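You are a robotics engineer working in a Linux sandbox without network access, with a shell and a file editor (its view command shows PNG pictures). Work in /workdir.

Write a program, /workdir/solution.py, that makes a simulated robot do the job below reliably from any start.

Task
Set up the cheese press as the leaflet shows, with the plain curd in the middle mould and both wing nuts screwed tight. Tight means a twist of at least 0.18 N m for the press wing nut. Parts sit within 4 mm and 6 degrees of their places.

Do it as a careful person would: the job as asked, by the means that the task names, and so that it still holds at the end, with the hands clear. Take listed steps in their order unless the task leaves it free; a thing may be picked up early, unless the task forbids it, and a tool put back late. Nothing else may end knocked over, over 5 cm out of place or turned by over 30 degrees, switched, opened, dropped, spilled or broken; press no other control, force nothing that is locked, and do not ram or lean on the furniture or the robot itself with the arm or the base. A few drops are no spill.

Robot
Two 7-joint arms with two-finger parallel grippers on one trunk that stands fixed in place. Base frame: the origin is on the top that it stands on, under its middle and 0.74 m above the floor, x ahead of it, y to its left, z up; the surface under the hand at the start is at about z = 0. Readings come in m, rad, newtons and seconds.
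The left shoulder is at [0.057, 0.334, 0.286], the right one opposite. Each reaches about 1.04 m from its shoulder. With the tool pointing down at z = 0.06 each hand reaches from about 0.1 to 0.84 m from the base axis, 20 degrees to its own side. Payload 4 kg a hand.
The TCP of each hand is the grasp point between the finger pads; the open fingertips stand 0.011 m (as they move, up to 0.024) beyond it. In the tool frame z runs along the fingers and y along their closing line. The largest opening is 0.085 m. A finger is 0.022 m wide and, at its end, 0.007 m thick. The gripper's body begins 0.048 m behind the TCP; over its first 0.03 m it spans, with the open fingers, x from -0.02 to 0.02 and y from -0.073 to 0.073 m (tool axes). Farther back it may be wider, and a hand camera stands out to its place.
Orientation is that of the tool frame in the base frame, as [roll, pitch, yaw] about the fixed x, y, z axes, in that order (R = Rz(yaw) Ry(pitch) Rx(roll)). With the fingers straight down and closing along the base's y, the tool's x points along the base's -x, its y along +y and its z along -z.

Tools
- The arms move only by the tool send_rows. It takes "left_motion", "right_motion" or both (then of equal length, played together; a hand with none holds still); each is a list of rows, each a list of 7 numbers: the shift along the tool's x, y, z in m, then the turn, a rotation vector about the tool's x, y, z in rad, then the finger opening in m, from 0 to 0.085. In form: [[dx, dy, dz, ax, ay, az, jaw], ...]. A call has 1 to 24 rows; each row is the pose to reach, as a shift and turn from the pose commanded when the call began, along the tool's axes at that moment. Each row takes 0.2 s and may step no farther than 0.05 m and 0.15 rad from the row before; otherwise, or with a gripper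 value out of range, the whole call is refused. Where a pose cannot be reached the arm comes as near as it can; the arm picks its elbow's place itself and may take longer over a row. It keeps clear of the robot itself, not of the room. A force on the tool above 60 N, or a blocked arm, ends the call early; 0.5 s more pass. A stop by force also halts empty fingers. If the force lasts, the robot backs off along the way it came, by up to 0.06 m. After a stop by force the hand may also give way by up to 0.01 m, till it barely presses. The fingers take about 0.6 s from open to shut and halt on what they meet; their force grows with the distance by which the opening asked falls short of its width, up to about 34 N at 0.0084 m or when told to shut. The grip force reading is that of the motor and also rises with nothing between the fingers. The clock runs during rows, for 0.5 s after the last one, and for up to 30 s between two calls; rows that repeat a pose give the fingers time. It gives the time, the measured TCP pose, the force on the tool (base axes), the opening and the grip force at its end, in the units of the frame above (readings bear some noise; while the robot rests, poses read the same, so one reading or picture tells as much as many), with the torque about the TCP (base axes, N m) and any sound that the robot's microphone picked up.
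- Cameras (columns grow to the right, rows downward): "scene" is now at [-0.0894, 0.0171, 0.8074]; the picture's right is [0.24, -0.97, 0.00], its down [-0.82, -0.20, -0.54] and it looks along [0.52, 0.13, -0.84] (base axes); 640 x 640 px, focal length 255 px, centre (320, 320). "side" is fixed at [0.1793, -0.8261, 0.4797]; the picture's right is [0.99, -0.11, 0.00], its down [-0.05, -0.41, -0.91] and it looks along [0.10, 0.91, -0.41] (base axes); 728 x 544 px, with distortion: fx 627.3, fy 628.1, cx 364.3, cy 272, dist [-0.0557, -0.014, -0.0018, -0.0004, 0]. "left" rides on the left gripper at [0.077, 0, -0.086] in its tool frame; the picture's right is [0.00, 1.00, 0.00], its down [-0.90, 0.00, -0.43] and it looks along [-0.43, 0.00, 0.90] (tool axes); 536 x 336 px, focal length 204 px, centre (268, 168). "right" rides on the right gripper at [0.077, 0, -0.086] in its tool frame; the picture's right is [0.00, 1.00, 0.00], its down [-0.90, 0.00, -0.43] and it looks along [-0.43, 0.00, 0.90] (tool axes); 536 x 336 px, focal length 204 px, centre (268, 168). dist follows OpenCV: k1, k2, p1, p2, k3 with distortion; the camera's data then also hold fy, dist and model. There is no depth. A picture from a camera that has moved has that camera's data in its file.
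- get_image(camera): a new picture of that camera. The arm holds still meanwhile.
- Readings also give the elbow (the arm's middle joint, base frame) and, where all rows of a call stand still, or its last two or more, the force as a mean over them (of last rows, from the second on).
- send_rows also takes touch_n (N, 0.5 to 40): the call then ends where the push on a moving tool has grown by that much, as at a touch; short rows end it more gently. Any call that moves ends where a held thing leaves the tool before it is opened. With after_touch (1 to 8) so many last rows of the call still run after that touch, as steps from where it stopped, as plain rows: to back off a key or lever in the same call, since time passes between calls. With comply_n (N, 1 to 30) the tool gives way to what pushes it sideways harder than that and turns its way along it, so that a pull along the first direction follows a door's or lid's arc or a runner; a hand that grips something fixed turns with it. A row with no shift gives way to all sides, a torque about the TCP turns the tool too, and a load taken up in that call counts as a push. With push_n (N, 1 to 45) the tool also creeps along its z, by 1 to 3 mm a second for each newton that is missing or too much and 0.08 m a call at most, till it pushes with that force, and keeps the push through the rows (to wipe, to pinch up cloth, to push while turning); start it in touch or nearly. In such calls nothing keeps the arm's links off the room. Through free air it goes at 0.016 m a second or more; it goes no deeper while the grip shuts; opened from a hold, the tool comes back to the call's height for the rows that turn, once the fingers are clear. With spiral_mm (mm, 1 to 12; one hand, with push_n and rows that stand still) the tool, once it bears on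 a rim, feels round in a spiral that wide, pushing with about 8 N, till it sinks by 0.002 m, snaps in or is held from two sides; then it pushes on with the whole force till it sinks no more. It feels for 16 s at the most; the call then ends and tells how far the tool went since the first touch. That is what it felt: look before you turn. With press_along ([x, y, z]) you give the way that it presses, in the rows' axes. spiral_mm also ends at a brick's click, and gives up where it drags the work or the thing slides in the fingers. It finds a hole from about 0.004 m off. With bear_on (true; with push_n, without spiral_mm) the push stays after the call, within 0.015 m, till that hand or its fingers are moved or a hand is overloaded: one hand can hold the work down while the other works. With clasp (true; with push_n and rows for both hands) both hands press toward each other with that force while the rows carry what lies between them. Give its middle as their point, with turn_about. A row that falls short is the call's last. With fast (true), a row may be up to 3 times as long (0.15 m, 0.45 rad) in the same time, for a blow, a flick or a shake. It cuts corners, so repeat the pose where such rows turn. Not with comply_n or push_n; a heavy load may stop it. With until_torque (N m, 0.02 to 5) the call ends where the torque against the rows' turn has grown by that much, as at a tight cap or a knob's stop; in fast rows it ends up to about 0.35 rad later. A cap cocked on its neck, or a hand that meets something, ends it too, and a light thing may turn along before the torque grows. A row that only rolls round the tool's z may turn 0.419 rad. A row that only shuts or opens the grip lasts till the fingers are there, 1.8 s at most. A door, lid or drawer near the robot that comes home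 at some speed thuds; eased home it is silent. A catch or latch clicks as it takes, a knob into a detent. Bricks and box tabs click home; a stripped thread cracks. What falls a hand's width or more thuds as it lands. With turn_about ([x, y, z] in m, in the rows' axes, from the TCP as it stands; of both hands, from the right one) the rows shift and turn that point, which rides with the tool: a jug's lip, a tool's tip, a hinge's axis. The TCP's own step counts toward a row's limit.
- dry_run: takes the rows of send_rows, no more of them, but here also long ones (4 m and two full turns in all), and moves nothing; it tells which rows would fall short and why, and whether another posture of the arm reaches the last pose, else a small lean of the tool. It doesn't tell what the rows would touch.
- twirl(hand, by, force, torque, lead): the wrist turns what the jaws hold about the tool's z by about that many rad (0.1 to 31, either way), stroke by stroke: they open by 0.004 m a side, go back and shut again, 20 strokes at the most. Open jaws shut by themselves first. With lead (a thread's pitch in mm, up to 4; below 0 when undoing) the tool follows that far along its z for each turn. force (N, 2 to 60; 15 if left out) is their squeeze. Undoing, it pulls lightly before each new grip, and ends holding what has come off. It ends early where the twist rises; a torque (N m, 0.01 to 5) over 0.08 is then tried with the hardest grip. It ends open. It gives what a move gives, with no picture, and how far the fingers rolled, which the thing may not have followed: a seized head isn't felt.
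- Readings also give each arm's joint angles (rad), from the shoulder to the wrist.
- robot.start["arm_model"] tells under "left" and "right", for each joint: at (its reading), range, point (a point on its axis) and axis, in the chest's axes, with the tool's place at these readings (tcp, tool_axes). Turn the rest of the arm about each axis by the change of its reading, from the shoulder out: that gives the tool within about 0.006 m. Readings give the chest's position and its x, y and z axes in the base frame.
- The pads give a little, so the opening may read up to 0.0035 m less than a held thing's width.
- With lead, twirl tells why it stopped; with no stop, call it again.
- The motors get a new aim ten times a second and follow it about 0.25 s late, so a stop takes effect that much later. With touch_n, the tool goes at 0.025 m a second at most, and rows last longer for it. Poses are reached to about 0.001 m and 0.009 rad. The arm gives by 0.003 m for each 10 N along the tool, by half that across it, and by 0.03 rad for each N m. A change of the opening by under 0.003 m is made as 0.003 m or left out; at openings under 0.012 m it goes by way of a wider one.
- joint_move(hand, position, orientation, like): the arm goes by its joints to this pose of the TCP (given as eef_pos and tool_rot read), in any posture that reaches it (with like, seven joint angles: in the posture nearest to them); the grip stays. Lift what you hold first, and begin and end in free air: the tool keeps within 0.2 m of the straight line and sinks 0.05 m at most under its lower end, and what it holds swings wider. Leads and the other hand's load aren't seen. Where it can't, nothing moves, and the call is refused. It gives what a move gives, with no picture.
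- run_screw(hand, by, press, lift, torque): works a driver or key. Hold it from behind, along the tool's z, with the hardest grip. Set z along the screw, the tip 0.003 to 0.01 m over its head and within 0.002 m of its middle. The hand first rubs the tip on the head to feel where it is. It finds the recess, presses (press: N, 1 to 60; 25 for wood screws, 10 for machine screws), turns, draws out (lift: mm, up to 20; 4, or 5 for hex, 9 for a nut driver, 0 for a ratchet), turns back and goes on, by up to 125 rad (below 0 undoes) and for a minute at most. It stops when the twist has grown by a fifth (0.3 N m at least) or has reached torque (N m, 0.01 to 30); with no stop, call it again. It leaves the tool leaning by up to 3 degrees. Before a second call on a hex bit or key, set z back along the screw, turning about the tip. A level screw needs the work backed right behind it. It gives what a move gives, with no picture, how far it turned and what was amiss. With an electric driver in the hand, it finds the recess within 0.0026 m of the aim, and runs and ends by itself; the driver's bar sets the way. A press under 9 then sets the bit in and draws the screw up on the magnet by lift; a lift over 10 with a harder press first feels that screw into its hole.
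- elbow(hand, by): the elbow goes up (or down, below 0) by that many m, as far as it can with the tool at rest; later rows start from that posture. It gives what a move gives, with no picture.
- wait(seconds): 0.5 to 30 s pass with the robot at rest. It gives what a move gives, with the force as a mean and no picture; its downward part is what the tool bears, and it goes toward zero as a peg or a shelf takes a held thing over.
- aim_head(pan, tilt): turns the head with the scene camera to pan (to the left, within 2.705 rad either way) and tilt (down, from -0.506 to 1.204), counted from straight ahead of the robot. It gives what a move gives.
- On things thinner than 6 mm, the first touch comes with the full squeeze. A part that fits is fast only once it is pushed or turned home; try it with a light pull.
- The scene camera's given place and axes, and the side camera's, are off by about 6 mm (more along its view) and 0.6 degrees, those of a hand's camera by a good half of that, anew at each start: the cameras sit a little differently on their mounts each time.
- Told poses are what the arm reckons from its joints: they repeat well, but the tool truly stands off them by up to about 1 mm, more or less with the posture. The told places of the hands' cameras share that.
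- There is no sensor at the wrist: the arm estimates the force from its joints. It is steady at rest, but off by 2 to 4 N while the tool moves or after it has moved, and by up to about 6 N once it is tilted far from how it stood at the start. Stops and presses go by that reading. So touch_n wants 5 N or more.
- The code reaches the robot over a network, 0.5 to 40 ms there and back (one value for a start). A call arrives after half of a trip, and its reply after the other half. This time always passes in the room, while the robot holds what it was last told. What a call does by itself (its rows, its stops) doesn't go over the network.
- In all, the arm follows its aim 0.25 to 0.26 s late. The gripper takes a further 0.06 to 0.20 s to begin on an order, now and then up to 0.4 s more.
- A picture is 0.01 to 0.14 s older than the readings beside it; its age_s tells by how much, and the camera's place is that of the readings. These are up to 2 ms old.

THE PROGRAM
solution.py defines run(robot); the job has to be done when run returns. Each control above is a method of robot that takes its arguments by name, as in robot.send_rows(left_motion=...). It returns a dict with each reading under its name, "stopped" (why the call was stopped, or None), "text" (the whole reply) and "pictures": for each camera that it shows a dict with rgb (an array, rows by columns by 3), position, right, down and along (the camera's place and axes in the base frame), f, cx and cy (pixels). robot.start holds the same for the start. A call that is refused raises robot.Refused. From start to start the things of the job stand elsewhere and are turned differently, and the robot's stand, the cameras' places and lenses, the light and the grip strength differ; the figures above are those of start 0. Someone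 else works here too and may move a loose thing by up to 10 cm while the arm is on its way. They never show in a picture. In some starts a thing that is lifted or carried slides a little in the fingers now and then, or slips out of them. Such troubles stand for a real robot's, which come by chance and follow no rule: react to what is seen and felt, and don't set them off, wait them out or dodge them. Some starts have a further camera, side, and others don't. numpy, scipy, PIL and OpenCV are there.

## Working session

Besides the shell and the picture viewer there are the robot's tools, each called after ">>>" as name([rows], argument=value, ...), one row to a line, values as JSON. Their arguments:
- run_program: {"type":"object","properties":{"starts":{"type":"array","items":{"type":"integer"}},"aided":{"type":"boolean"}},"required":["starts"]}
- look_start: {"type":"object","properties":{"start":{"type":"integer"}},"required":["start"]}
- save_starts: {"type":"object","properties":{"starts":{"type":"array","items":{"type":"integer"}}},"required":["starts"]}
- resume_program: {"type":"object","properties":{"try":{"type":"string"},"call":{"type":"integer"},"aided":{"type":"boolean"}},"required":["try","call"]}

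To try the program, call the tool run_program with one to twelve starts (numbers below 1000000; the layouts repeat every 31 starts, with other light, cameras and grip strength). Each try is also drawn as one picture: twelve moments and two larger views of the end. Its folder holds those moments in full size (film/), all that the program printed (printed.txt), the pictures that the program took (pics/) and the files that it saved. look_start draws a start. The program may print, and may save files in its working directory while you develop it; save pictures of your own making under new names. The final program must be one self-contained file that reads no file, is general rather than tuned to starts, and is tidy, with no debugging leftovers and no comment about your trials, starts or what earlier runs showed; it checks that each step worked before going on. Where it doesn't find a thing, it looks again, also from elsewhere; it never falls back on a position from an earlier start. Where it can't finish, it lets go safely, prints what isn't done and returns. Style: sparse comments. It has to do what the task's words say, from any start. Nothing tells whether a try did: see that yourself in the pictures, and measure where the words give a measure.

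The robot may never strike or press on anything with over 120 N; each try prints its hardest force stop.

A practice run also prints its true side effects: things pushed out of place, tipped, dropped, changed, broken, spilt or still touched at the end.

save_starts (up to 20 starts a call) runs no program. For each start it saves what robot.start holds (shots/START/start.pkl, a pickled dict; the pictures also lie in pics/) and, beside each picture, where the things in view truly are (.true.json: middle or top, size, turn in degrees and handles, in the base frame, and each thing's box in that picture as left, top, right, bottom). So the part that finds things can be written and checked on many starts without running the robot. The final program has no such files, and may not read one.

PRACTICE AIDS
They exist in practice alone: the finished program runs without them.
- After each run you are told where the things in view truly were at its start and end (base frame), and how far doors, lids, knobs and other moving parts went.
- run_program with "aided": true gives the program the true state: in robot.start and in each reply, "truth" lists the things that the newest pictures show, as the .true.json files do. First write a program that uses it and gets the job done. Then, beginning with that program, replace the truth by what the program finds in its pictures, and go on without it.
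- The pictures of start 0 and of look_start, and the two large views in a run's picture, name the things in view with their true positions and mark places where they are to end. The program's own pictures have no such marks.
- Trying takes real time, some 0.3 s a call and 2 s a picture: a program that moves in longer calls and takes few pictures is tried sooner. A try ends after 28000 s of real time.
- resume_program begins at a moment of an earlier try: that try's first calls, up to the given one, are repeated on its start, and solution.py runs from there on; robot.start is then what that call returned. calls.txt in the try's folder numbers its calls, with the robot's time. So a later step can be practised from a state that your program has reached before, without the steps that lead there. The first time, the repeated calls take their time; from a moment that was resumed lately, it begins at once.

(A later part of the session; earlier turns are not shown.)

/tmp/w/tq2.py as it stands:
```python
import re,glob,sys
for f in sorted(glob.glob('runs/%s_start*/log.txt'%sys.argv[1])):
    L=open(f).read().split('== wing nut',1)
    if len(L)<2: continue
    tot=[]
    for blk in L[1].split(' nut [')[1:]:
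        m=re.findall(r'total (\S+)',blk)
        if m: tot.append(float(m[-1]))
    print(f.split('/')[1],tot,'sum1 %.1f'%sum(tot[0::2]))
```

>>> run_program(starts=[3044,3045,3046,3047,3048,3049,3050,3051,3052,3053,3054,3055])

```text
start 3044: the program ran to its end; ended at 1747 s after 1281 calls; force stops 0; side effects: none; picture: runs/051_start3044/film.png
truly, at the start (base frame, m): cheese press foot middle [0.38, 0.0, 0.088], turned -90.0 degrees; whey pan middle [0.495, 0.275, 0.014], turned -90.0 degrees; draining plate middle [0.405, 0.29, 0.016], turned -90.0 degrees; cheese mould middle [0.501, -0.181, 0.03], turned 34.0 degrees; chilli curd middle [0.428, -0.279, 0.021], turned 85.0 degrees; cheese follower middle [0.335, -0.21, 0.024], turned -90.0 degrees; cheese mould middle [0.495, -0.295, 0.03], turned -90.0 degrees; plain curd middle [0.424, -0.412, 0.021], turned 60.0 degrees; cheese follower middle [0.348, -0.29, 0.024], turned 35.0 degrees; cheese mould middle [0.493, -0.446, 0.026], turned -92.0 degrees; herb curd middle [0.415, -0.21, 0.021], turned -90.0 degrees; cheese follower middle [0.307, -0.424, 0.024], turned 78.0 degrees; wooden press bar middle [0.312, 0.27, 0.025], turned -90.0 degrees; red press bar middle [0.252, 0.27, 0.022], turned -90.0 degrees; brass press washer middle [0.255, -0.196, 0.017], turned -90.0 degrees; press spring middle [0.239, 0.082, 0.02], turned -62.0 degrees
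truly, at the end (base frame, m): cheese press foot middle [0.38, 0.0, 0.088], turned -90.0 degrees; whey pan middle [0.38, 0.0, 0.037], turned -90.0 degrees; draining plate middle [0.38, 0.001, 0.043], turned -90.0 degrees; cheese mould middle [0.38, 0.067, 0.069], turned 64.0 degrees; chilli curd middle [0.381, 0.066, 0.064], turned 101.0 degrees; cheese follower middle [0.38, 0.066, 0.093], turned -60.0 degrees; cheese mould middle [0.38, 0.001, 0.069], turned -70.0 degrees; plain curd middle [0.379, 0.001, 0.064], turned 105.0 degrees; cheese follower middle [0.38, 0.001, 0.093], turned 85.0 degrees; cheese mould middle [0.379, -0.066, 0.069], turned -16.0 degrees; herb curd middle [0.379, -0.067, 0.064], turned -78.0 degrees; cheese follower middle [0.379, -0.066, 0.093], turned 93.0 degrees; wooden press bar middle [0.38, 0.001, 0.116], turned -90.0 degrees; red press bar middle [0.38, 0.0, 0.151], turned -90.0 degrees; brass press washer middle [0.38, 0.128, 0.158], turned -51.0 degrees; press spring middle [0.38, 0.129, 0.136], turned -45.0 degrees

start 3045: the program ran to its end; ended at 1647 s after 1219 calls; force stops 0; side effects: none; picture: runs/051_start3045/film.png
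truly, at the start (base frame, m): cheese press foot middle [0.38, 0.0, 0.088], turned -90.0 degrees; whey pan middle [0.494, 0.343, 0.014], turned 91.0 degrees; draining plate middle [0.405, 0.29, 0.016], turned -90.0 degrees; cheese mould middle [0.485, -0.154, 0.03], turned 112.0 degrees; chilli curd middle [0.423, -0.279, 0.021], turned 7.0 degrees; cheese follower middle [0.335, -0.21, 0.024], turned -90.0 degrees; cheese mould middle [0.511, -0.263, 0.03], turned -142.0 degrees; plain curd middle [0.311, -0.439, 0.018], turned -120.0 degrees; cheese follower middle [0.341, -0.338, 0.024], turned 175.0 degrees; cheese mould middle [0.532, -0.347, 0.03], turned 1.0 degrees; herb curd middle [0.415, -0.21, 0.021], turned -90.0 degrees; cheese follower middle [0.128, -0.138, 0.016], turned 10.0 degrees; wooden press bar middle [0.197, 0.25, 0.007], turned -87.0 degrees; red press bar middle [0.252, 0.27, 0.022], turned -90.0 degrees; press spring middle [0.202, 0.009, 0.012], turned 72.0 degrees; brass press washer middle [0.255, -0.196, 0.017], turned -90.0 degrees
truly, at the end (base frame, m): cheese press foot middle [0.38, 0.0, 0.088], turned -90.0 degrees; whey pan middle [0.38, 0.001, 0.037], turned 90.0 degrees; draining plate middle [0.381, 0.002, 0.043], turned -90.0 degrees; cheese mould middle [0.381, 0.069, 0.069], turned 142.0 degrees; chilli curd middle [0.38, 0.07, 0.065], turned 21.0 degrees; cheese follower middle [0.381, 0.069, 0.094], turned -60.0 degrees; cheese mould middle [0.382, 0.002, 0.069], turned -112.0 degrees; plain curd middle [0.383, 0.003, 0.064], turned -51.0 degrees; cheese follower middle [0.382, -0.063, 0.093], turned -169.0 degrees; cheese mould middle [0.382, -0.063, 0.069], turned 46.0 degrees; herb curd middle [0.382, -0.062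, 0.064], turned -79.0 degrees; cheese follower middle [0.381, 0.001, 0.093], turned 40.0 degrees; wooden press bar middle [0.381, 0.0, 0.116], turned -90.0 degrees; red press bar middle [0.38, 0.0, 0.151], turned -90.0 degrees; press spring middle [0.381, -0.127, 0.135], turned 17.0 degrees; brass press washer middle [0.381, 0.128, 0.158], turned -61.0 degrees

start 3046: the program ran to its end; ended at 1706 s after 1282 calls; force stops 0; side effects: none; picture: runs/051_start3046/film.png
truly, at the start (base frame, m): cheese press foot middle [0.38, 0.0, 0.088], turned -90.0 degrees; whey pan middle [0.495, 0.275, 0.014], turned -90.0 degrees; draining plate middle [0.405, 0.29, 0.016], turned -90.0 degrees; cheese mould middle [0.495, -0.21, 0.03], turned -90.0 degrees; chilli curd middle [0.415, -0.295, 0.021], turned -90.0 degrees; cheese follower middle [0.335, -0.21, 0.024], turned -90.0 degrees; cheese mould middle [0.495, -0.295, 0.03], turned -90.0 degrees; plain curd middle [0.415, -0.38, 0.021], turned -90.0 degrees; cheese follower middle [0.328, -0.278, 0.024], turned -53.0 degrees; cheese mould middle [0.481, -0.365, 0.03], turned 179.0 degrees; herb curd middle [0.407, -0.221, 0.021], turned 46.0 degrees; cheese follower middle [0.072, -0.127, 0.016], turned 81.0 degrees; wooden press bar middle [0.312, 0.27, 0.025], turned -90.0 degrees; red press bar middle [0.252, 0.27, 0.022], turned -90.0 degrees; press spring middle [0.129, -0.012, 0.012], turned 111.0 degrees; brass press washer middle [0.255, -0.196, 0.017], turned -90.0 degrees
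truly, at the end (base frame, m): cheese press foot middle [0.38, 0.0, 0.088], turned -90.0 degrees; whey pan middle [0.381, 0.0, 0.037], turned -90.0 degrees; draining plate middle [0.381, -0.001, 0.043], turned -90.0 degrees; cheese mould middle [0.382, 0.064, 0.069], turned -60.0 degrees; chilli curd middle [0.382, 0.065, 0.065], turned -79.0 degrees; cheese follower middle [0.382, 0.064, 0.093], turned -75.0 degrees; cheese mould middle [0.382, -0.001, 0.069], turned -46.0 degrees; plain curd middle [0.382, 0.0, 0.064], turned -48.0 degrees; cheese follower middle [0.382, -0.001, 0.093], turned -23.0 degrees; cheese mould middle [0.382, -0.067, 0.069], turned -136.0 degrees; herb curd middle [0.383, -0.067, 0.064], turned 45.0 degrees; cheese follower middle [0.382, -0.066, 0.093], turned 111.0 degrees; wooden press bar middle [0.381, -0.001, 0.116], turned -90.0 degrees; red press bar middle [0.38, 0.0, 0.151], turned -90.0 degrees; press spring middle [0.381, 0.127, 0.136], turned 158.0 degrees; brass press washer middle [0.381, 0.128, 0.158], turned -61.0 degrees

start 3047: the program ran to its end; ended at 1715 s after 1268 calls; force stops 0; side effects: none; picture: runs/051_start3047/film.png
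truly, at the start (base frame, m): cheese press foot middle [0.38, 0.0, 0.088], turned -90.0 degrees; whey pan middle [0.495, 0.275, 0.014], turned -90.0 degrees; draining plate middle [0.405, 0.29, 0.016], turned -90.0 degrees; cheese mould middle [0.494, -0.174, 0.03], turned -166.0 degrees; chilli curd middle [0.415, -0.295, 0.021], turned -90.0 degrees; cheese follower middle [0.335, -0.21, 0.024], turned -90.0 degrees; cheese mould middle [0.495, -0.295, 0.03], turned -90.0 degrees; plain curd middle [0.424, -0.403, 0.021], turned 150.0 degrees; cheese follower middle [0.35, -0.273, 0.024], turned -13.0 degrees; cheese mould middle [0.495, -0.38, 0.03], turned -90.0 degrees; herb curd middle [0.415, -0.21, 0.021], turned -90.0 degrees; cheese follower middle [0.319, -0.378, 0.024], turned 25.0 degrees; wooden press bar middle [0.312, 0.27, 0.025], turned -90.0 degrees; red press bar middle [0.252, 0.27, 0.022], turned -90.0 degrees; press spring middle [0.232, -0.03, 0.02], turned 147.0 degrees; brass press washer middle [0.255, -0.196, 0.017], turned -90.0 degrees
truly, at the end (base frame, m): cheese press foot middle [0.38, 0.0, 0.088], turned -90.0 degrees; whey pan middle [0.38, 0.0, 0.037], turned -90.0 degrees; draining plate middle [0.38, 0.001, 0.043], turned -90.0 degrees; cheese mould middle [0.379, 0.066, 0.069], turned -135.0 degrees; chilli curd middle [0.381, 0.065, 0.065], turned -79.0 degrees; cheese follower middle [0.378, 0.066, 0.094], turned -60.0 degrees; cheese mould middle [0.379, 0.001, 0.069], turned -45.0 degrees; plain curd middle [0.38, 0.001, 0.064], turned -165.0 degrees; cheese follower middle [0.378, 0.001, 0.093], turned 15.0 degrees; cheese mould middle [0.38, -0.066, 0.069], turned -45.0 degrees; herb curd middle [0.381, -0.065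, 0.064], turned -80.0 degrees; cheese follower middle [0.381, -0.065, 0.093], turned 21.0 degrees; wooden press bar middle [0.381, 0.0, 0.116], turned -90.0 degrees; red press bar middle [0.38, 0.001, 0.151], turned -90.0 degrees; press spring middle [0.38, -0.127, 0.135], turned 130.0 degrees; brass press washer middle [0.381, 0.128, 0.158], turned -61.0 degrees

start 3048: the program ran to its end; ended at 1810 s after 1293 calls; force stops 0; side effects: none; picture: runs/051_start3048/film.png
truly, at the start (base frame, m): cheese press foot middle [0.38, 0.0, 0.088], turned -90.0 degrees; whey pan middle [0.491, 0.257, 0.014], turned -93.0 degrees; draining plate middle [0.405, 0.29, 0.016], turned -90.0 degrees; cheese mould middle [0.495, -0.21, 0.03], turned -90.0 degrees; chilli curd middle [0.416, -0.317, 0.021], turned -15.0 degrees; cheese follower middle [0.496, -0.123, 0.024], turned 158.0 degrees; cheese mould middle [0.495, -0.295, 0.03], turned -90.0 degrees; plain curd middle [0.415, -0.38, 0.021], turned -90.0 degrees; cheese follower middle [0.335, -0.295, 0.024], turned -90.0 degrees; cheese mould middle [0.496, -0.393, 0.03], turned -98.0 degrees; herb curd middle [0.341, -0.205, 0.021], turned 23.0 degrees; cheese follower middle [0.343, -0.399, 0.024], turned 11.0 degrees; wooden press bar middle [0.312, 0.27, 0.025], turned -90.0 degrees; red press bar middle [0.252, 0.27, 0.022], turned -90.0 degrees; brass press washer middle [0.255, -0.196, 0.017], turned -90.0 degrees; press spring middle [0.224, 0.078, 0.02], turned -78.0 degrees
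truly, at the end (base frame, m): cheese press foot middle [0.38, 0.001, 0.088], turned -90.0 degrees; whey pan middle [0.381, 0.002, 0.037], turned -90.0 degrees; draining plate middle [0.381, 0.002, 0.043], turned -90.0 degrees; cheese mould middle [0.38, 0.068, 0.069], turned -60.0 degrees; chilli curd middle [0.379, 0.068, 0.065], turned 11.0 degrees; cheese follower middle [0.378, 0.068, 0.094], turned 174.0 degrees; cheese mould middle [0.38, 0.001, 0.069], turned -45.0 degrees; plain curd middle [0.382, 0.002, 0.064], turned -50.0 degrees; cheese follower middle [0.38, 0.002, 0.093], turned -45.0 degrees; cheese mould middle [0.381, -0.063, 0.069], turned -52.0 degrees; herb curd middle [0.382, -0.063, 0.064], turned 16.0 degrees; cheese follower middle [0.382, -0.063, 0.093], turned 41.0 degrees; wooden press bar middle [0.38, 0.0, 0.116], turned -90.0 degrees; red press bar middle [0.38, 0.001, 0.151], turned -90.0 degrees; brass press washer middle [0.381, 0.128, 0.158], turned -60.0 degrees; press spring middle [0.382, 0.129, 0.136], turned -62.0 degrees

start 3049: the program ran to its end; ended at 1692 s after 1231 calls; force stops 0; side effects: none; picture: runs/051_start3049/film.png
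truly, at the start (base frame, m): cheese press foot middle [0.38, 0.0, 0.088], turned -90.0 degrees; whey pan middle [0.495, 0.275, 0.014], turned -90.0 degrees; draining plate middle [0.405, 0.29, 0.016], turned -90.0 degrees; cheese mould middle [0.495, -0.21, 0.03], turned -90.0 degrees; chilli curd middle [0.415, -0.295, 0.021], turned -90.0 degrees; cheese follower middle [0.491, -0.108, 0.024], turned -31.0 degrees; cheese mould middle [0.514, -0.3, 0.03], turned 86.0 degrees; plain curd middle [0.415, -0.38, 0.021], turned -90.0 degrees; cheese follower middle [0.164, -0.13, 0.016], turned 119.0 degrees; cheese mould middle [0.495, -0.38, 0.03], turned -90.0 degrees; herb curd middle [0.415, -0.21, 0.021], turned -90.0 degrees; cheese follower middle [0.33, -0.239, 0.024], turned 149.0 degrees; wooden press bar middle [0.312, 0.27, 0.025], turned -90.0 degrees; red press bar middle [0.252, 0.27, 0.022], turned -90.0 degrees; press spring middle [0.205, 0.012, 0.012], turned 85.0 degrees; brass press washer middle [0.255, -0.196, 0.017], turned -90.0 degrees
truly, at the end (base frame, m): cheese press foot middle [0.38, 0.0, 0.088], turned -90.0 degrees; whey pan middle [0.38, 0.001, 0.037], turned -90.0 degrees; draining plate middle [0.381, 0.003, 0.043], turned -90.0 degrees; cheese mould middle [0.381, 0.069, 0.069], turned -60.0 degrees; chilli curd middle [0.381, 0.069, 0.065], turned -79.0 degrees; cheese follower middle [0.381, 0.069, 0.093], turned -1.0 degrees; cheese mould middle [0.381, 0.003, 0.069], turned 132.0 degrees; plain curd middle [0.38, 0.002, 0.064], turned -65.0 degrees; cheese follower middle [0.381, -0.062, 0.093], turned 149.0 degrees; cheese mould middle [0.381, -0.063, 0.069], turned -39.0 degrees; herb curd middle [0.382, -0.062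, 0.064], turned -80.0 degrees; cheese follower middle [0.381, 0.004, 0.093], turned 179.0 degrees; wooden press bar middle [0.38, 0.0, 0.116], turned -90.0 degrees; red press bar middle [0.381, 0.0, 0.151], turned -90.0 degrees; press spring middle [0.38, -0.127, 0.135], turned 40.0 degrees; brass press washer middle [0.381, 0.128, 0.158], turned -60.0 degrees

start 3050: the program ran to its end; ended at 1761 s after 1220 calls; force stops 0; side effects: none; picture: runs/051_start3050/film.png
truly, at the start (base frame, m): cheese press foot middle [0.33, 0.0, 0.088], turned -90.0 degrees; whey pan middle [0.445, 0.275, 0.014], turned -90.0 degrees; draining plate middle [0.355, 0.29, 0.016], turned -90.0 degrees; cheese mould middle [0.445, -0.21, 0.03], turned -90.0 degrees; chilli curd middle [0.365, -0.295, 0.021], turned -90.0 degrees; cheese follower middle [0.31, -0.197, 0.024], turned 176.0 degrees; cheese mould middle [0.464, -0.302, 0.03], turned -103.0 degrees; plain curd middle [0.365, -0.38, 0.021], turned -90.0 degrees; cheese follower middle [0.003, -0.098, 0.016], turned 118.0 degrees; cheese mould middle [0.452, -0.403, 0.03], turned -62.0 degrees; herb curd middle [0.375, -0.194, 0.021], turned -119.0 degrees; cheese follower middle [0.294, -0.333, 0.024], turned -52.0 degrees; wooden press bar middle [0.262, 0.27, 0.025], turned -90.0 degrees; red press bar middle [0.202, 0.27, 0.022], turned -90.0 degrees; press spring middle [0.196, 0.021, 0.02], turned -85.0 degrees; brass press washer middle [0.205, -0.196, 0.017], turned -90.0 degrees
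truly, at the end (base frame, m): cheese press foot middle [0.33, 0.0, 0.088], turned -90.0 degrees; whey pan middle [0.331, 0.0, 0.037], turned -90.0 degrees; draining plate middle [0.331, 0.002, 0.043], turned -91.0 degrees; cheese mould middle [0.332, 0.068, 0.069], turned -46.0 degrees; chilli curd middle [0.334, 0.07, 0.064], turned -56.0 degrees; cheese follower middle [0.332, 0.068, 0.093], turned 176.0 degrees; cheese mould middle [0.331, 0.002, 0.069], turned -60.0 degrees; plain curd middle [0.333, 0.001, 0.064], turned -60.0 degrees; cheese follower middle [0.332, -0.065, 0.093], turned 178.0 degrees; cheese mould middle [0.331, -0.064, 0.069], turned -17.0 degrees; herb curd middle [0.331, -0.066, 0.064], turned -123.0 degrees; cheese follower middle [0.331, 0.002, 0.093], turned -7.0 degrees; wooden press bar middle [0.331, 0.0, 0.116], turned -90.0 degrees; red press bar middle [0.331, 0.0, 0.151], turned -90.0 degrees; press spring middle [0.331, 0.128, 0.136], turned -83.0 degrees; brass press washer middle [0.33, 0.128, 0.158], turned -55.0 degrees

start 3051: the program ran to its end; ended at 1660 s after 1223 calls; force stops 0; side effects: none; picture: runs/051_start3051/film.png
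truly, at the start (base frame, m): cheese press foot middle [0.38, 0.0, 0.088], turned -90.0 degrees; whey pan middle [0.495, 0.275, 0.014], turned -90.0 degrees; draining plate middle [0.402, 0.361, 0.016], turned 96.0 degrees; cheese mould middle [0.495, -0.21, 0.03], turned -90.0 degrees; chilli curd middle [0.428, -0.281, 0.021], turned -102.0 degrees; cheese follower middle [0.503, -0.054, 0.024], turned 81.0 degrees; cheese mould middle [0.495, -0.295, 0.03], turned -90.0 degrees; plain curd middle [0.406, -0.4, 0.021], turned 36.0 degrees; cheese follower middle [0.33, -0.282, 0.024], turned 135.0 degrees; cheese mould middle [0.5, -0.438, 0.028], turned -4.0 degrees; herb curd middle [0.387, -0.211, 0.021], turned -99.0 degrees; cheese follower middle [0.335, -0.38, 0.024], turned -90.0 degrees; wooden press bar middle [0.312, 0.27, 0.025], turned -90.0 degrees; red press bar middle [0.252, 0.27, 0.022], turned -90.0 degrees; press spring middle [0.231, 0.079, 0.02], turned 143.0 degrees; brass press washer middle [0.255, -0.196, 0.017], turned -90.0 degrees
truly, at the end (base frame, m): cheese press foot middle [0.38, 0.0, 0.088], turned -90.0 degrees; whey pan middle [0.38, 0.001, 0.037], turned -90.0 degrees; draining plate middle [0.38, 0.002, 0.043], turned 90.0 degrees; cheese mould middle [0.379, 0.067, 0.069], turned -59.0 degrees; chilli curd middle [0.38, 0.067, 0.064], turned -86.0 degrees; cheese follower middle [0.379, 0.067, 0.093], turned 81.0 degrees; cheese mould middle [0.38, 0.002, 0.069], turned -90.0 degrees; plain curd middle [0.38, 0.003, 0.064], turned 80.0 degrees; cheese follower middle [0.38, 0.002, 0.093], turned 165.0 degrees; cheese mould middle [0.38, -0.064, 0.069], turned 72.0 degrees; herb curd middle [0.379, -0.063, 0.064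], turned -115.0 degrees; cheese follower middle [0.38, -0.063, 0.093], turned -75.0 degrees; wooden press bar middle [0.381, 0.0, 0.116], turned -90.0 degrees; red press bar middle [0.38, 0.002, 0.151], turned -90.0 degrees; press spring middle [0.381, 0.129, 0.136], turned 156.0 degrees; brass press washer middle [0.381, 0.128, 0.158], turned -60.0 degrees

start 3052: the program ran to its end; ended at 1514 s after 1110 calls; force stops 0; side effects: none; picture: runs/051_start3052/film.png
truly, at the start (base frame, m): cheese press foot middle [0.38, 0.0, 0.088], turned -90.0 degrees; whey pan middle [0.495, 0.275, 0.014], turned -90.0 degrees; draining plate middle [0.405, 0.29, 0.016], turned -90.0 degrees; cheese mould middle [0.495, -0.21, 0.03], turned -90.0 degrees; chilli curd middle [0.415, -0.295, 0.021], turned -90.0 degrees; cheese follower middle [0.335, -0.21, 0.024], turned -90.0 degrees; cheese mould middle [0.495, -0.295, 0.03], turned -90.0 degrees; plain curd middle [0.408, -0.406, 0.021], turned 7.0 degrees; cheese follower middle [0.335, -0.295, 0.024], turned -90.0 degrees; cheese mould middle [0.507, -0.447, 0.026], turned 50.0 degrees; herb curd middle [0.415, -0.21, 0.021], turned -90.0 degrees; cheese follower middle [0.284, -0.114, 0.024], turned 115.0 degrees; wooden press bar middle [0.312, 0.27, 0.025], turned -90.0 degrees; red press bar middle [0.252, 0.27, 0.022], turned -90.0 degrees; press spring middle [0.23, -0.09, 0.02], turned -179.0 degrees; brass press washer middle [0.255, -0.196, 0.017], turned -90.0 degrees
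truly, at the end (base frame, m): cheese press foot middle [0.38, 0.0, 0.088], turned -90.0 degrees; whey pan middle [0.381, 0.0, 0.037], turned -90.0 degrees; draining plate middle [0.381, 0.001, 0.043], turned -90.0 degrees; cheese mould middle [0.381, 0.068, 0.069], turned -61.0 degrees; chilli curd middle [0.381, 0.068, 0.065], turned -79.0 degrees; cheese follower middle [0.381, 0.002, 0.093], turned -75.0 degrees; cheese mould middle [0.381, 0.002, 0.069], turned -45.0 degrees; plain curd middle [0.381, 0.002, 0.064], turned 49.0 degrees; cheese follower middle [0.381, -0.065, 0.093], turned -90.0 degrees; cheese mould middle [0.382, -0.065, 0.069], turned 95.0 degrees; herb curd middle [0.381, -0.064, 0.064], turned -80.0 degrees; cheese follower middle [0.38, 0.068, 0.094], turned 145.0 degrees; wooden press bar middle [0.381, 0.0, 0.116], turned -90.0 degrees; red press bar middle [0.381, 0.001, 0.151], turned -90.0 degrees; press spring middle [0.381, 0.128, 0.136], turned -147.0 degrees; brass press washer middle [0.381, 0.128, 0.158], turned -60.0 degrees

start 3053: the program ran to its end; ended at 1603 s after 1173 calls; force stops 0; side effects: none; picture: runs/051_start3053/film.png
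truly, at the start (base frame, m): cheese press foot middle [0.38, 0.05, 0.088], turned -90.0 degrees; whey pan middle [0.495, 0.325, 0.014], turned -90.0 degrees; draining plate middle [0.405, 0.34, 0.016], turned -90.0 degrees; cheese mould middle [0.495, -0.16, 0.03], turned -90.0 degrees; chilli curd middle [0.407, -0.233, 0.021], turned 44.0 degrees; cheese follower middle [0.335, -0.16, 0.024], turned -90.0 degrees; cheese mould middle [0.495, -0.245, 0.03], turned -90.0 degrees; plain curd middle [0.401, -0.309, 0.021], turned -121.0 degrees; cheese follower middle [0.171, -0.125, 0.016], turned 99.0 degrees; cheese mould middle [0.476, -0.319, 0.03], turned 70.0 degrees; herb curd middle [0.477, 0.015, 0.021], turned 73.0 degrees; cheese follower middle [0.334, -0.233, 0.024], turned 136.0 degrees; wooden press bar middle [0.302, 0.375, 0.023], turned 92.0 degrees; red press bar middle [0.252, 0.32, 0.022], turned -90.0 degrees; press spring middle [0.202, 0.088, 0.012], turned 30.0 degrees; brass press washer middle [0.255, -0.146, 0.017], turned -90.0 degrees
truly, at the end (base frame, m): cheese press foot middle [0.38, 0.05, 0.088], turned -90.0 degrees; whey pan middle [0.381, 0.051, 0.037], turned -90.0 degrees; draining plate middle [0.381, 0.05, 0.043], turned -90.0 degrees; cheese mould middle [0.382, 0.116, 0.069], turned -60.0 degrees; chilli curd middle [0.381, 0.116, 0.065], turned 54.0 degrees; cheese follower middle [0.383, 0.116, 0.093], turned -60.0 degrees; cheese mould middle [0.382, 0.049, 0.069], turned -45.0 degrees; plain curd middle [0.382, 0.05, 0.064], turned -86.0 degrees; cheese follower middle [0.383, 0.05, 0.093], turned 144.0 degrees; cheese mould middle [0.382, -0.016, 0.069], turned 85.0 degrees; herb curd middle [0.381, -0.015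, 0.064], turned 54.0 degrees; cheese follower middle [0.382, -0.015, 0.093], turned 121.0 degrees; wooden press bar middle [0.38, 0.05, 0.116], turned 89.0 degrees; red press bar middle [0.38, 0.051, 0.151], turned -90.0 degrees; press spring middle [0.381, 0.177, 0.136], turned 53.0 degrees; brass press washer middle [0.381, 0.177, 0.158], turned -46.0 degrees

start 3054: the program ran to its end; ended at 2720 s after 1962 calls; force stops 0; side effects: none; picture: runs/051_start3054/film.png
truly, at the start (base frame, m): cheese press foot middle [0.38, 0.0, 0.088], turned -90.0 degrees; whey pan middle [0.496, 0.373, 0.014], turned -89.0 degrees; draining plate middle [0.405, 0.29, 0.016], turned -90.0 degrees; cheese mould middle [0.493, -0.155, 0.03], turned 81.0 degrees; chilli curd middle [0.415, -0.295, 0.021], turned -90.0 degrees; cheese follower middle [0.335, -0.21, 0.024], turned -90.0 degrees; cheese mould middle [0.495, -0.295, 0.03], turned -90.0 degrees; plain curd middle [0.403, -0.384, 0.021], turned -8.0 degrees; cheese follower middle [0.323, -0.335, 0.024], turned 176.0 degrees; cheese mould middle [0.495, -0.38, 0.03], turned -90.0 degrees; herb curd middle [0.415, -0.21, 0.021], turned -90.0 degrees; cheese follower middle [0.308, -0.409, 0.024], turned -34.0 degrees; wooden press bar middle [0.312, 0.27, 0.025], turned -90.0 degrees; red press bar middle [0.252, 0.27, 0.022], turned -90.0 degrees; press spring middle [0.178, 0.054, 0.012], turned 11.0 degrees; brass press washer middle [0.255, -0.196, 0.017], turned -90.0 degrees
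truly, at the end (base frame, m): cheese press foot middle [0.38, 0.0, 0.088], turned -90.0 degrees; whey pan middle [0.381, -0.001, 0.038], turned 90.0 degrees; draining plate middle [0.381, 0.0, 0.044], turned -90.0 degrees; cheese mould middle [0.382, 0.066, 0.074], turned 111.0 degrees; chilli curd middle [0.381, 0.067, 0.065], turned -81.0 degrees; cheese follower middle [0.335, -0.21, 0.024], turned -90.0 degrees; cheese mould middle [0.381, -0.001, 0.074], turned -59.0 degrees; plain curd middle [0.381, 0.0, 0.065], turned 32.0 degrees; cheese follower middle [0.323, -0.335, 0.024], turned 176.0 degrees; cheese mould middle [0.364, -0.089, 0.077], turned 8.0 degrees; herb curd middle [0.427, -0.253, 0.021], turned -168.0 degrees; cheese follower middle [0.308, -0.409, 0.024], turned -34.0 degrees; wooden press bar middle [0.312, 0.27, 0.025], turned -90.0 degrees; red press bar middle [0.252, 0.27, 0.022], turned -90.0 degrees; press spring middle [0.178, 0.054, 0.012], turned 11.0 degrees; brass press washer middle [0.255, -0.196, 0.017], turned -90.0 degrees
Not finished: the herb curd and the parts after it are not in place

start 3055: the program ran to its end; ended at 1752 s after 1265 calls; force stops 0; side effects: press curd1 broken; picture: runs/051_start3055/film.png
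truly, at the start (base frame, m): cheese press foot middle [0.38, 0.1, 0.088], turned -90.0 degrees; whey pan middle [0.495, 0.375, 0.014], turned -90.0 degrees; draining plate middle [0.405, 0.39, 0.016], turned -90.0 degrees; cheese mould middle [0.495, -0.11, 0.03], turned -90.0 degrees; chilli curd middle [0.427, -0.205, 0.021], turned -70.0 degrees; cheese follower middle [0.335, -0.11, 0.024], turned -90.0 degrees; cheese mould middle [0.495, -0.195, 0.03], turned -90.0 degrees; plain curd middle [0.424, -0.307, 0.021], turned 113.0 degrees; cheese follower middle [0.157, -0.041, 0.016], turned -38.0 degrees; cheese mould middle [0.504, -0.346, 0.026], turned 161.0 degrees; herb curd middle [0.474, 0.05, 0.021], turned 8.0 degrees; cheese follower middle [0.346, -0.315, 0.024], turned -34.0 degrees; wooden press bar middle [0.312, 0.37, 0.025], turned -90.0 degrees; red press bar middle [0.252, 0.37, 0.022], turned -90.0 degrees; press spring middle [0.242, 0.146, 0.02], turned -146.0 degrees; brass press washer middle [0.255, -0.096, 0.017], turned -90.0 degrees
truly, at the end (base frame, m): cheese press foot middle [0.38, 0.1, 0.088], turned -90.0 degrees; whey pan middle [0.38, 0.1, 0.037], turned -90.0 degrees; draining plate middle [0.381, 0.098, 0.044], turned -90.0 degrees; cheese mould middle [0.38, 0.164, 0.073], turned -105.0 degrees; chilli curd middle [0.381, 0.165, 0.065], turned -57.0 degrees; cheese follower middle [0.381, 0.164, 0.094], turned -60.0 degrees; cheese mould middle [0.382, 0.099, 0.073], turned -106.0 degrees; plain curd middle [0.383, 0.101, 0.065], turned 144.0 degrees; cheese follower middle [0.382, 0.1, 0.093], turned -53.0 degrees; cheese mould middle [0.38, 0.032, 0.073], turned -153.0 degrees; herb curd middle [0.382, 0.033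, 0.064], turned 24.0 degrees; cheese follower middle [0.38, 0.033, 0.093], turned -35.0 degrees; wooden press bar middle [0.38, 0.1, 0.116], turned -90.0 degrees; red press bar middle [0.38, 0.1, 0.151], turned -90.0 degrees; press spring middle [0.379, 0.228, 0.136], turned -114.0 degrees; brass press washer middle [0.381, 0.228, 0.158], turned -45.0 degrees
```

```bash
cd /workdir && cat lg sh && grep -l "Not finished\|CAPPED" runs/051_*/printed.txt; ./py /tmp/w/tq2.py 051 2>&1 | cut -c1-200 | head -40
```

```text
#!/bin/bash
# lg start [from-pattern] [lines] [width]
f=$(ls -d /workdir/runs/*_start$1 | tail -1)/log.txt
sed -n "/${2:-== }/,\$p" $f | head -${3:-200} | cut -c1-${4:-170}
#!/bin/bash
# sh start from [n]
./lg $1 "$2" 400 400 | grep -vE "steady|there [0-9]|settle|stock|in hand|  seat " | sed -E 's/; the commanded pose is now the measured one//; s/\[\(0\.0.*//; s/np.float64//g; s/array//g; s/hand would fall short: row [0-9, ]*//; s/; another posture.*//; s/ +/ /g' | head -${3:-40} | cut -c1-135
runs/051_start3054/printed.txt
051_start3044 [6.2, 11.6, 4.5, 0.2] sum1 10.7
051_start3045 [8.2, 11.2, 2.5, 0.2] sum1 10.7
051_start3046 [7.4, 11.5, 3.6, 0.2] sum1 11.0
051_start3047 [8.2, 11.1, 2.5, 0.2] sum1 10.7
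051_start3048 [9.2, 11.1, 1.6, 0.2] sum1 10.8
051_start3049 [7.2, 11.3, 3.5, 0.1] sum1 10.7
051_start3050 [6.3, 11.7, 4.5, 0.2] sum1 10.8
051_start3051 [7.3, 11.5, 3.5, 0.2] sum1 10.8
051_start3052 [8.2, 11.2, 2.6, 0.2] sum1 10.8
051_start3053 [7.2, 11.4, 3.5, 0.1] sum1 10.7
051_start3055 [8.2, 11.2, 2.5, 0.1] sum1 10.7
```

```bash
cd /workdir && wc -l runs/051_start3054/log.txt runs/051_start3055/log.txt; cut -c1-190 runs/051_start3054/log.txt | head -150
```

```text
  675 runs/051_start3054/log.txt
  430 runs/051_start3055/log.txt
 1105 total
  22 left mount [-0.29 -1.35 -4.46] [-0.03 -0.43 -0.05] white [-0.2  -0.09  4.62]
  42 right mount [-2.58 -2.88 -2.18] [-0.24 -0.12  0.31] white [-0.21 -0.1   4.79]
  42 stock [('wooden ', 312, 269, 26, 0, 0.97), ('red bar', 252, 270, 22, 0, 0.9), ('drainin', 405, 290, 15, 1, 0.8), ('whey pa', 496, 372, 14, 0, 0.78), ('plain c', 402, -384, 21, 0, 0.93),
  42 == whey pan [ 0.  0. 24.]
  45   plan left cost 8.0 lean 15 [0.5  0.35 0.03] [0.78 1.86 0.6  1.69]
  51   seen whey pan 0.81 moved [-0.19  0.85 -1.37] z 6.8 tilt 0.8
  51   there 0.80 support 0.90
  56   there 0.78 support 0.86
  58   grip 62.0 [0.2  0.45 0.43] F 29.3 jaw 53.0
  63   in hand 0.80 0.74 [-0.18  0.26  1.75  0.27] [-0.54  0.42  2.56 -0.75] w 62.0
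  66   in hand 0.78 0.73 [-0.25  0.27  1.87  0.84] [-1.49  0.35  2.03 -0.97] w 62.0
  69   in hand 0.80 0.74 [-0.29  0.37  2.23  0.99] [-2.1   0.26  1.52  0.8 ] w 62.0
  69   TROUBLE the whey pan has slid in the fingers [(0.062, 28.8), (0.0853, 0.0)]
  75   set down [0.5  0.37 0.01]
  81   foot 0.79 0.79 [ 0.19 -0.78  0.  ] 0.03
  82   dry left hand would fall short: row 5, 6, 7, 8, 9, 10, 11, 12 (row 5: joint 6, 7 at its end (1 is at the shoulder); short by 0.026 m and 1.763 rad; another posture of the arm reaches 
  83   dry left hand would fall short: row 5, 6, 7, 8, 9, 10, 11, 12 (row 5: joint 6, 7 at its end (1 is at the shoulder); short by 0.025 m and 1.728 rad; another posture of the arm reaches 
  84   plan left cost 24.9 lean 25 [0.5  0.37 0.03] [0.84 1.8  0.69 2.03]
  91   seen whey pan 0.83 moved [ 0.49 -0.18  2.23] z 7.1 tilt 0.7
  91   there 0.78 support 0.87
  96   there 0.80 support 0.89
  98   grip 62.0 [0.13 0.31 0.36] F 29.7 jaw 53.0
 103   in hand 0.82 0.78 [0.09 0.26 2.73 0.28] [-2.88  0.03  5.64  3.15] w 62.0
 106   in hand 0.76 0.77 [0.18 0.3  3.37 0.12] [-6.29  0.13  7.51  6.13] w 62.0
 109   in hand 0.81 0.81 [-1.01  0.25  3.54  0.92] [-1.97  0.43  6.72  2.28] w 62.0
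 109   TROUBLE the whey pan has slid in the fingers [(0.062, 27.9), (0.0853, 0.0)]
 112    stop stopped in row 6 (left hand): the held thing left the tool; the commanded pose is now the measured one [0.2 0.1 0. ] [-0.03 -0.12 -0.02]
 116      steady [0.1 0.1 0.  0. ]
 120      steady [0.1 0.  0.1 0.1]
 125      steady [0.  0.1 0.1 0. ]
 132   foot 0.79 0.79 [-0.   -0.45  0.  ] -0.01
 133   dry left hand would fall short: row 5, 6, 7 (row 5: joint 6, 7 at its end (1 is at the shoulder); short by 0.03 m and 1.728 rad; another posture of the arm reaches the last pose)
 134   dry left hand would fall short: row 6, 7 (row 6: joint 6, 7 at its end (1 is at the shoulder); short by 0.024 m and 1.431 rad; another posture of the arm reaches the last pose)
 135   dry left hand would fall short: row 6, 7 (row 6: joint 6, 7 at its end (1 is at the shoulder); short by 0.029 m and 1.693 rad; another posture of the arm reaches the last pose)
 136   dry left hand would fall short: row 5, 6 (row 5: joint 6, 7 at its end (1 is at the shoulder); short by 0.042 m and 1.92 rad; another posture of the arm reaches the last pose)
 145   retraced [('whey pan', array([496.93, 371.67,  12.56]), 1, 90, 0.82), ('whey pan', array([497.1 , 371.79,  12.91]), 1, 91, 0.83)]
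 146   plan left cost 9.8 lean 15 [0.5  0.39 0.03] [ 0.77  1.91  0.75 -2.41]
 152   seen whey pan 0.83 moved [-0.13 -1.33 -1.9 ] z 5.5 tilt 0.2
 152   there 0.73 support 0.85
 157   there 0.73 support 0.88
 159   grip 62.0 [-0.19 -0.18  0.27] F 29.2 jaw 53.0
 165   in hand 0.73 0.76 [ 0.16 -0.1   1.92  0.19] [-2.51  0.49  4.26  2.58] w 62.0
 168   in hand 0.76 0.78 [-0.26  0.29  3.61  1.45] [-1.43 -0.15  6.2   5.69] w 62.0
 171   in hand 0.77 0.81 [-0.51  0.46  4.29  2.15] [-0.99  0.3   4.08  3.96] w 62.0
 171   seat [ 0.62 -0.01 -0.52] -0.07 support [0.68 0.69 0.  ]
 177    settle 5 [-0.45  0.11 -0.19  0.12  0.11 -0.39]
 178   enter False [  0.21  -0.37 128.53] depth 136.5 release 0.0 [-0.6 -0.5 -1.7]
 182   down [ 0.11 -0.57 -2.37] [-0.5 -1.8 -0.8]
 190   placed [ 0.55 -0.32  0.48] yaw 0.01 tilt 1.0 judge 0.61
 190 == draining plate [0. 0. 4.]
 191   plan left cost 2.1 lean 1 [0.4  0.29 0.03] [0.64 2.19 0.46 0.77]
 198   seen draining plate 0.76 moved [-0.27  0.49 -0.66] z 6.8 tilt 0.2
 198   there 0.70 support 0.79
 203   there 0.61 support 0.76
 205   grip 52.8 [-0.15  0.1  -0.18] F 30.3 jaw 43.5
 209    stop stopped in row 6 (left hand): the held thing left the tool; the commanded pose is now the measured one [-0.7  0.1 -1. ] [-0.06 -0.42  0.04]
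 209   TROUBLE stopped in row 6 (left hand): the held thing left the tool; the commanded pose is now the measured one [(0.0432, 0.0), (0.0853, 0.0)]
 213      steady [0.3 0.  0.1 0.1]
 217      steady [0.1 0.  0.1 0. ]
 222      steady [0.1 0.1 0.1 0.1]
 229   foot 0.79 0.78 [ 0.16 -0.51  0.  ] -0.02
 237   retraced [('draining plate', array([275.52,   9.78,  22.14]), 1, 90, 0.53)]
 238   plan left cost 3.8 lean 1 [0.28 0.01 0.04] [0.67 2.05 0.56 0.06]
 244   seen draining plate 0.56 moved [-0.32  0.53 -0.05] z 14.1 tilt 0.3
 244   there 0.00 support 0.57
 244   TROUBLE the draining plate is no longer there [(0.0853, 0.0), (0.0853, 0.0)]
 248      steady [0.  0.1 0.  0.1]
 274 stock [('wooden ', 312, 269, 26, 0, 0.97), ('red bar', 252, 270, 22, 0, 0.9), ('plain c', 402, -384, 21, 0, 0.93), ('chilli ', 414, -295, 21, 0, 0.89), ('mould', 494, -295, 29, 0, 0.88)
 275   plan right cost 9.1 lean 0 [0.28 0.04 0.04] [0.71 1.92 0.63 0.05]
 282   seen draining plate 0.55 moved [-0.33  0.2  -1.8 ] z 14.8 tilt 1.0
 282   there 0.52 support 0.58
 287   there 0.49 support 0.57
 289   grip 44.0 [-0.3   1.64  3.94] F 2.6 jaw 43.5
 290   TROUBLE the fingers missed the draining plate [(0.0853, 0.0), (0.0664, 0.1)]
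 294      steady [0.  0.  0.1 0.1]
 298   plan left cost 15.5 lean 15 [ 0.27 -0.01  0.04] [ 0.64  2.21  0.2  -0.06]
 305   seen draining plate 0.60 moved [ 5.47  2.19 -1.1 ] z 13.8 tilt 1.0
 305   there 0.52 support 0.59
 310   there 0.52 support 0.62
 312   grip 53.6 [ 0.16 -0.23  0.34] F 32.4 jaw 43.5
 317   in hand 0.55 0.55 [-0.94  0.44  0.75 -0.3 ] [-1.01  0.44  0.89 -0.33] w 53.6
 320   in hand 0.56 0.56 [-0.89  0.44  0.95 -0.46] [-0.85  0.42  1.2  -0.49] w 53.6
 324   in hand 0.55 0.55 [-0.97  0.46  1.02 -0.34] [-1.08  0.44  1.07 -0.17] w 53.6
 324   coarse [-0.7  0.7  0. ] 1.00
 324   seat [-0.47  0.55 -1.01] 0.04 support [0.75 0.77 0.79]
 329    settle 4 [ 0.34 -0.21  1.27 -0.28 -0.2   0.3 ]
 330   enter True [-0.34 -0.81  5.8 ] depth 7.0 release 2.0 [-0.2 -0.8  1.6]
 337   in hand 0.55 0.56 [ 0.01  0.03 -0.13  0.16] [-0.03  0.02 -0.31  0.19] w 53.6
 340   in hand 0.57 0.57 [ 0.09  0.01 -0.    0.08] [ 0.15 -0.01  0.1   0.01] w 53.6
 344   in hand 0.55 0.55 [-0.01 -0.01 -0.07  0.11] [-0.18 -0.03 -0.21  0.22] w 53.6
 344   coarse [0.  1.4 0. ] 1.00
 344   seat [ 0.11  0.77 -0.56] -0.08 support [0.71 0.77 0.77]
 349    settle 4 [-0.04  0.2  -0.13  0.42  0.2   0.94]
 350   enter True [-0.03  0.12  5.4 ] depth 7.0 release 1.5 [-0.2  0.5  0.2]
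 357   in hand 0.55 0.55 [ 0.    0.02 -0.07 -0.12] [ 0.03  0.02 -0.24 -0.25] w 53.6
 360   in hand 0.56 0.56 [ 0.08  0.01  0.08 -0.22] [ 0.15 -0.01  0.21 -0.36] w 53.6
 364   in hand 0.55 0.55 [ 0.01 -0.01  0.03 -0.21] [-0.12 -0.   -0.04 -0.12] w 53.6
 364   coarse [0.  1.4 0. ] 1.00
 364   seat [ 0.1   0.28 -0.81] -0.11 support [0.74 0.75 0.73]
 372    settle 7 [ 0.16 -0.29 -0.34 -0.47 -0.29  0.81]
 373   enter True [ 0.33 -0.36  5.44] depth 7.0 release 2.0 [-0.1  0.7  0. ]
 376   spiral [ 1.23 -0.66  1.84]
 376   down [0.   0.   1.84] [-5.7  5.2  7.1]
 384   placed [ 1.63 -0.84  3.58] yaw -0.08 tilt 1.3 judge 0.57
 384   TROUBLE the draining plate does not sit right [(0.0853, 0.0), (0.0853, 0.1)]
 388      steady [0.1 0.  0.  0.2]
 395   foot 0.77 0.77 [-0.1  -0.49  0.  ] -0.03
 403   retraced [('draining plate', array([381.89,  -1.07,  47.58]), 1, 90, 0.61)]
 404   plan right cost 11.0 lean 1 [ 0.38 -0.    0.07] [0.7  1.8  0.74 0.34]
 410   seen draining plate 0.59 moved [-0.54 -0.21  2.15] z 41.7 tilt 1.5
 410   there 0.55 support 0.61
 415   there 0.50 support 0.58
 417   grip 52.8 [-0.33 -0.06  0.71] F 30.8 jaw 43.5
 422   in hand 0.50 0.50 [-0.11 -0.14  0.7  -0.16] [ 3.26 -0.14  0.71 -0.11] w 52.8
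 422   TROUBLE the draining plate has slid in the fingers [(0.0853, 0.1), (0.0528, 30.5)]
 426   set down [ 0.38 -0.    0.05]
 432   foot 0.81 0.81 [-0.34 -0.84  0.  ] 0.09
 434   plan left cost 14.5 lean 0 [ 0.38 -0.03  0.07] [0.74 1.71 0.79 0.37]
 441   seen draining plate 0.55 moved [-1.02 -2.27  2.16] z 41.3 tilt 0.9
 441   there 0.51 support 0.57
 446   there 0.46 support 0.55
 448   grip 53.2 [-0.35 -0.47  0.97] F 31.3 jaw 43.5
 453   in hand 0.54 0.55 [-1.89  0.13  2.16 -0.17] [-2.25  0.14  2.44 -0.13] w 53.2
 458   in hand 0.54 0.54 [-1.84  0.13  2.33 -0.3 ] [-1.88  0.11  2.39 -0.5 ] w 53.2
 463   in hand 0.51 0.53 [ 0.86  0.14  2.43 -0.14] [-2.36  0.12  2.48  0.09] w 53.2
 463   coarse [0. 0. 0.] 1.00
 463   seat [-0.04 -0.26 -0.94] -0.16 support [0.75 0.78 0.75]
 467    settle 3 [-0.02 -0.4  -0.14  0.1  -0.4  -0.02]
 468   enter True [ 0.22 -0.88  4.63] depth 7.0 release 0.0 [-1.4  0.6 -0.3]
 476   in hand 0.43 0.55 [-0.03  0.04  0.12 -0.49] [-3.1   0.02 -0.05 -0.87] w 53.2
 476   TROUBLE the draining plate has slid in the fingers [(0.0532, 30.7), (0.0853, 0.0)]
 482   set down [ 0.38 -0.    0.05]
 488   foot 0.76 0.75 [ 0.16 -0.82 -0.  ] -0.04
 490   plan right cost 24.3 lean 15 [0.38 0.02 0.07] [0.67 1.93 0.43 0.59]
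 497   seen draining plate 0.64 moved [ 1.45 -0.81 -3.83] z 38.3 tilt 0.5
 497   there 0.57 support 0.60
 502   there 0.57 support 0.63
 504   grip 53.2 [-0.01  0.17  0.94] F 34.7 jaw 43.5
 509   in hand 0.57 0.57 [-0.13 -0.15  0.19 -0.24] [-0.1  -0.15  0.18 -0.35] w 53.2
 514   in hand 0.57 0.57 [-0.15 -0.17 -0.07 -0.2 ] [ 0.48  0.1   1.22 -2.06] w 53.2
 518   in hand 0.57 0.57 [-0.17 -0.17 -0.08 -0.18] [-0.22 -0.16 -0.07 -0.11] w 53.2
 518   coarse [ 0.  -1.4  0. ] 1.00
 518   seat [ 0.2  -0.69 -0.67] -0.08 support [0.8  0.76 0.86]
 519    settle 0 [-0.03 -0.34 -0.78  0.06 -0.34 -0.28]
 520   enter False [0.74 0.22 3.62] depth 7.0 release 2.5 [-2.2  2.1  3.8]
 520   down [0.74 0.22 3.62] [-2.2  2.1  3.8]
 528   placed [ 0.27 -0.28  3.95] yaw 0.02 tilt 1.0 judge 0.57
 528   TROUBLE the draining plate does not sit right [(0.0853, 0.0), (0.0853, 0.0)]
 532      steady [0.  0.  0.1 0. ]
 539   foot 0.80 0.82 [-0.11 -0.51  0.  ] 0.04
```

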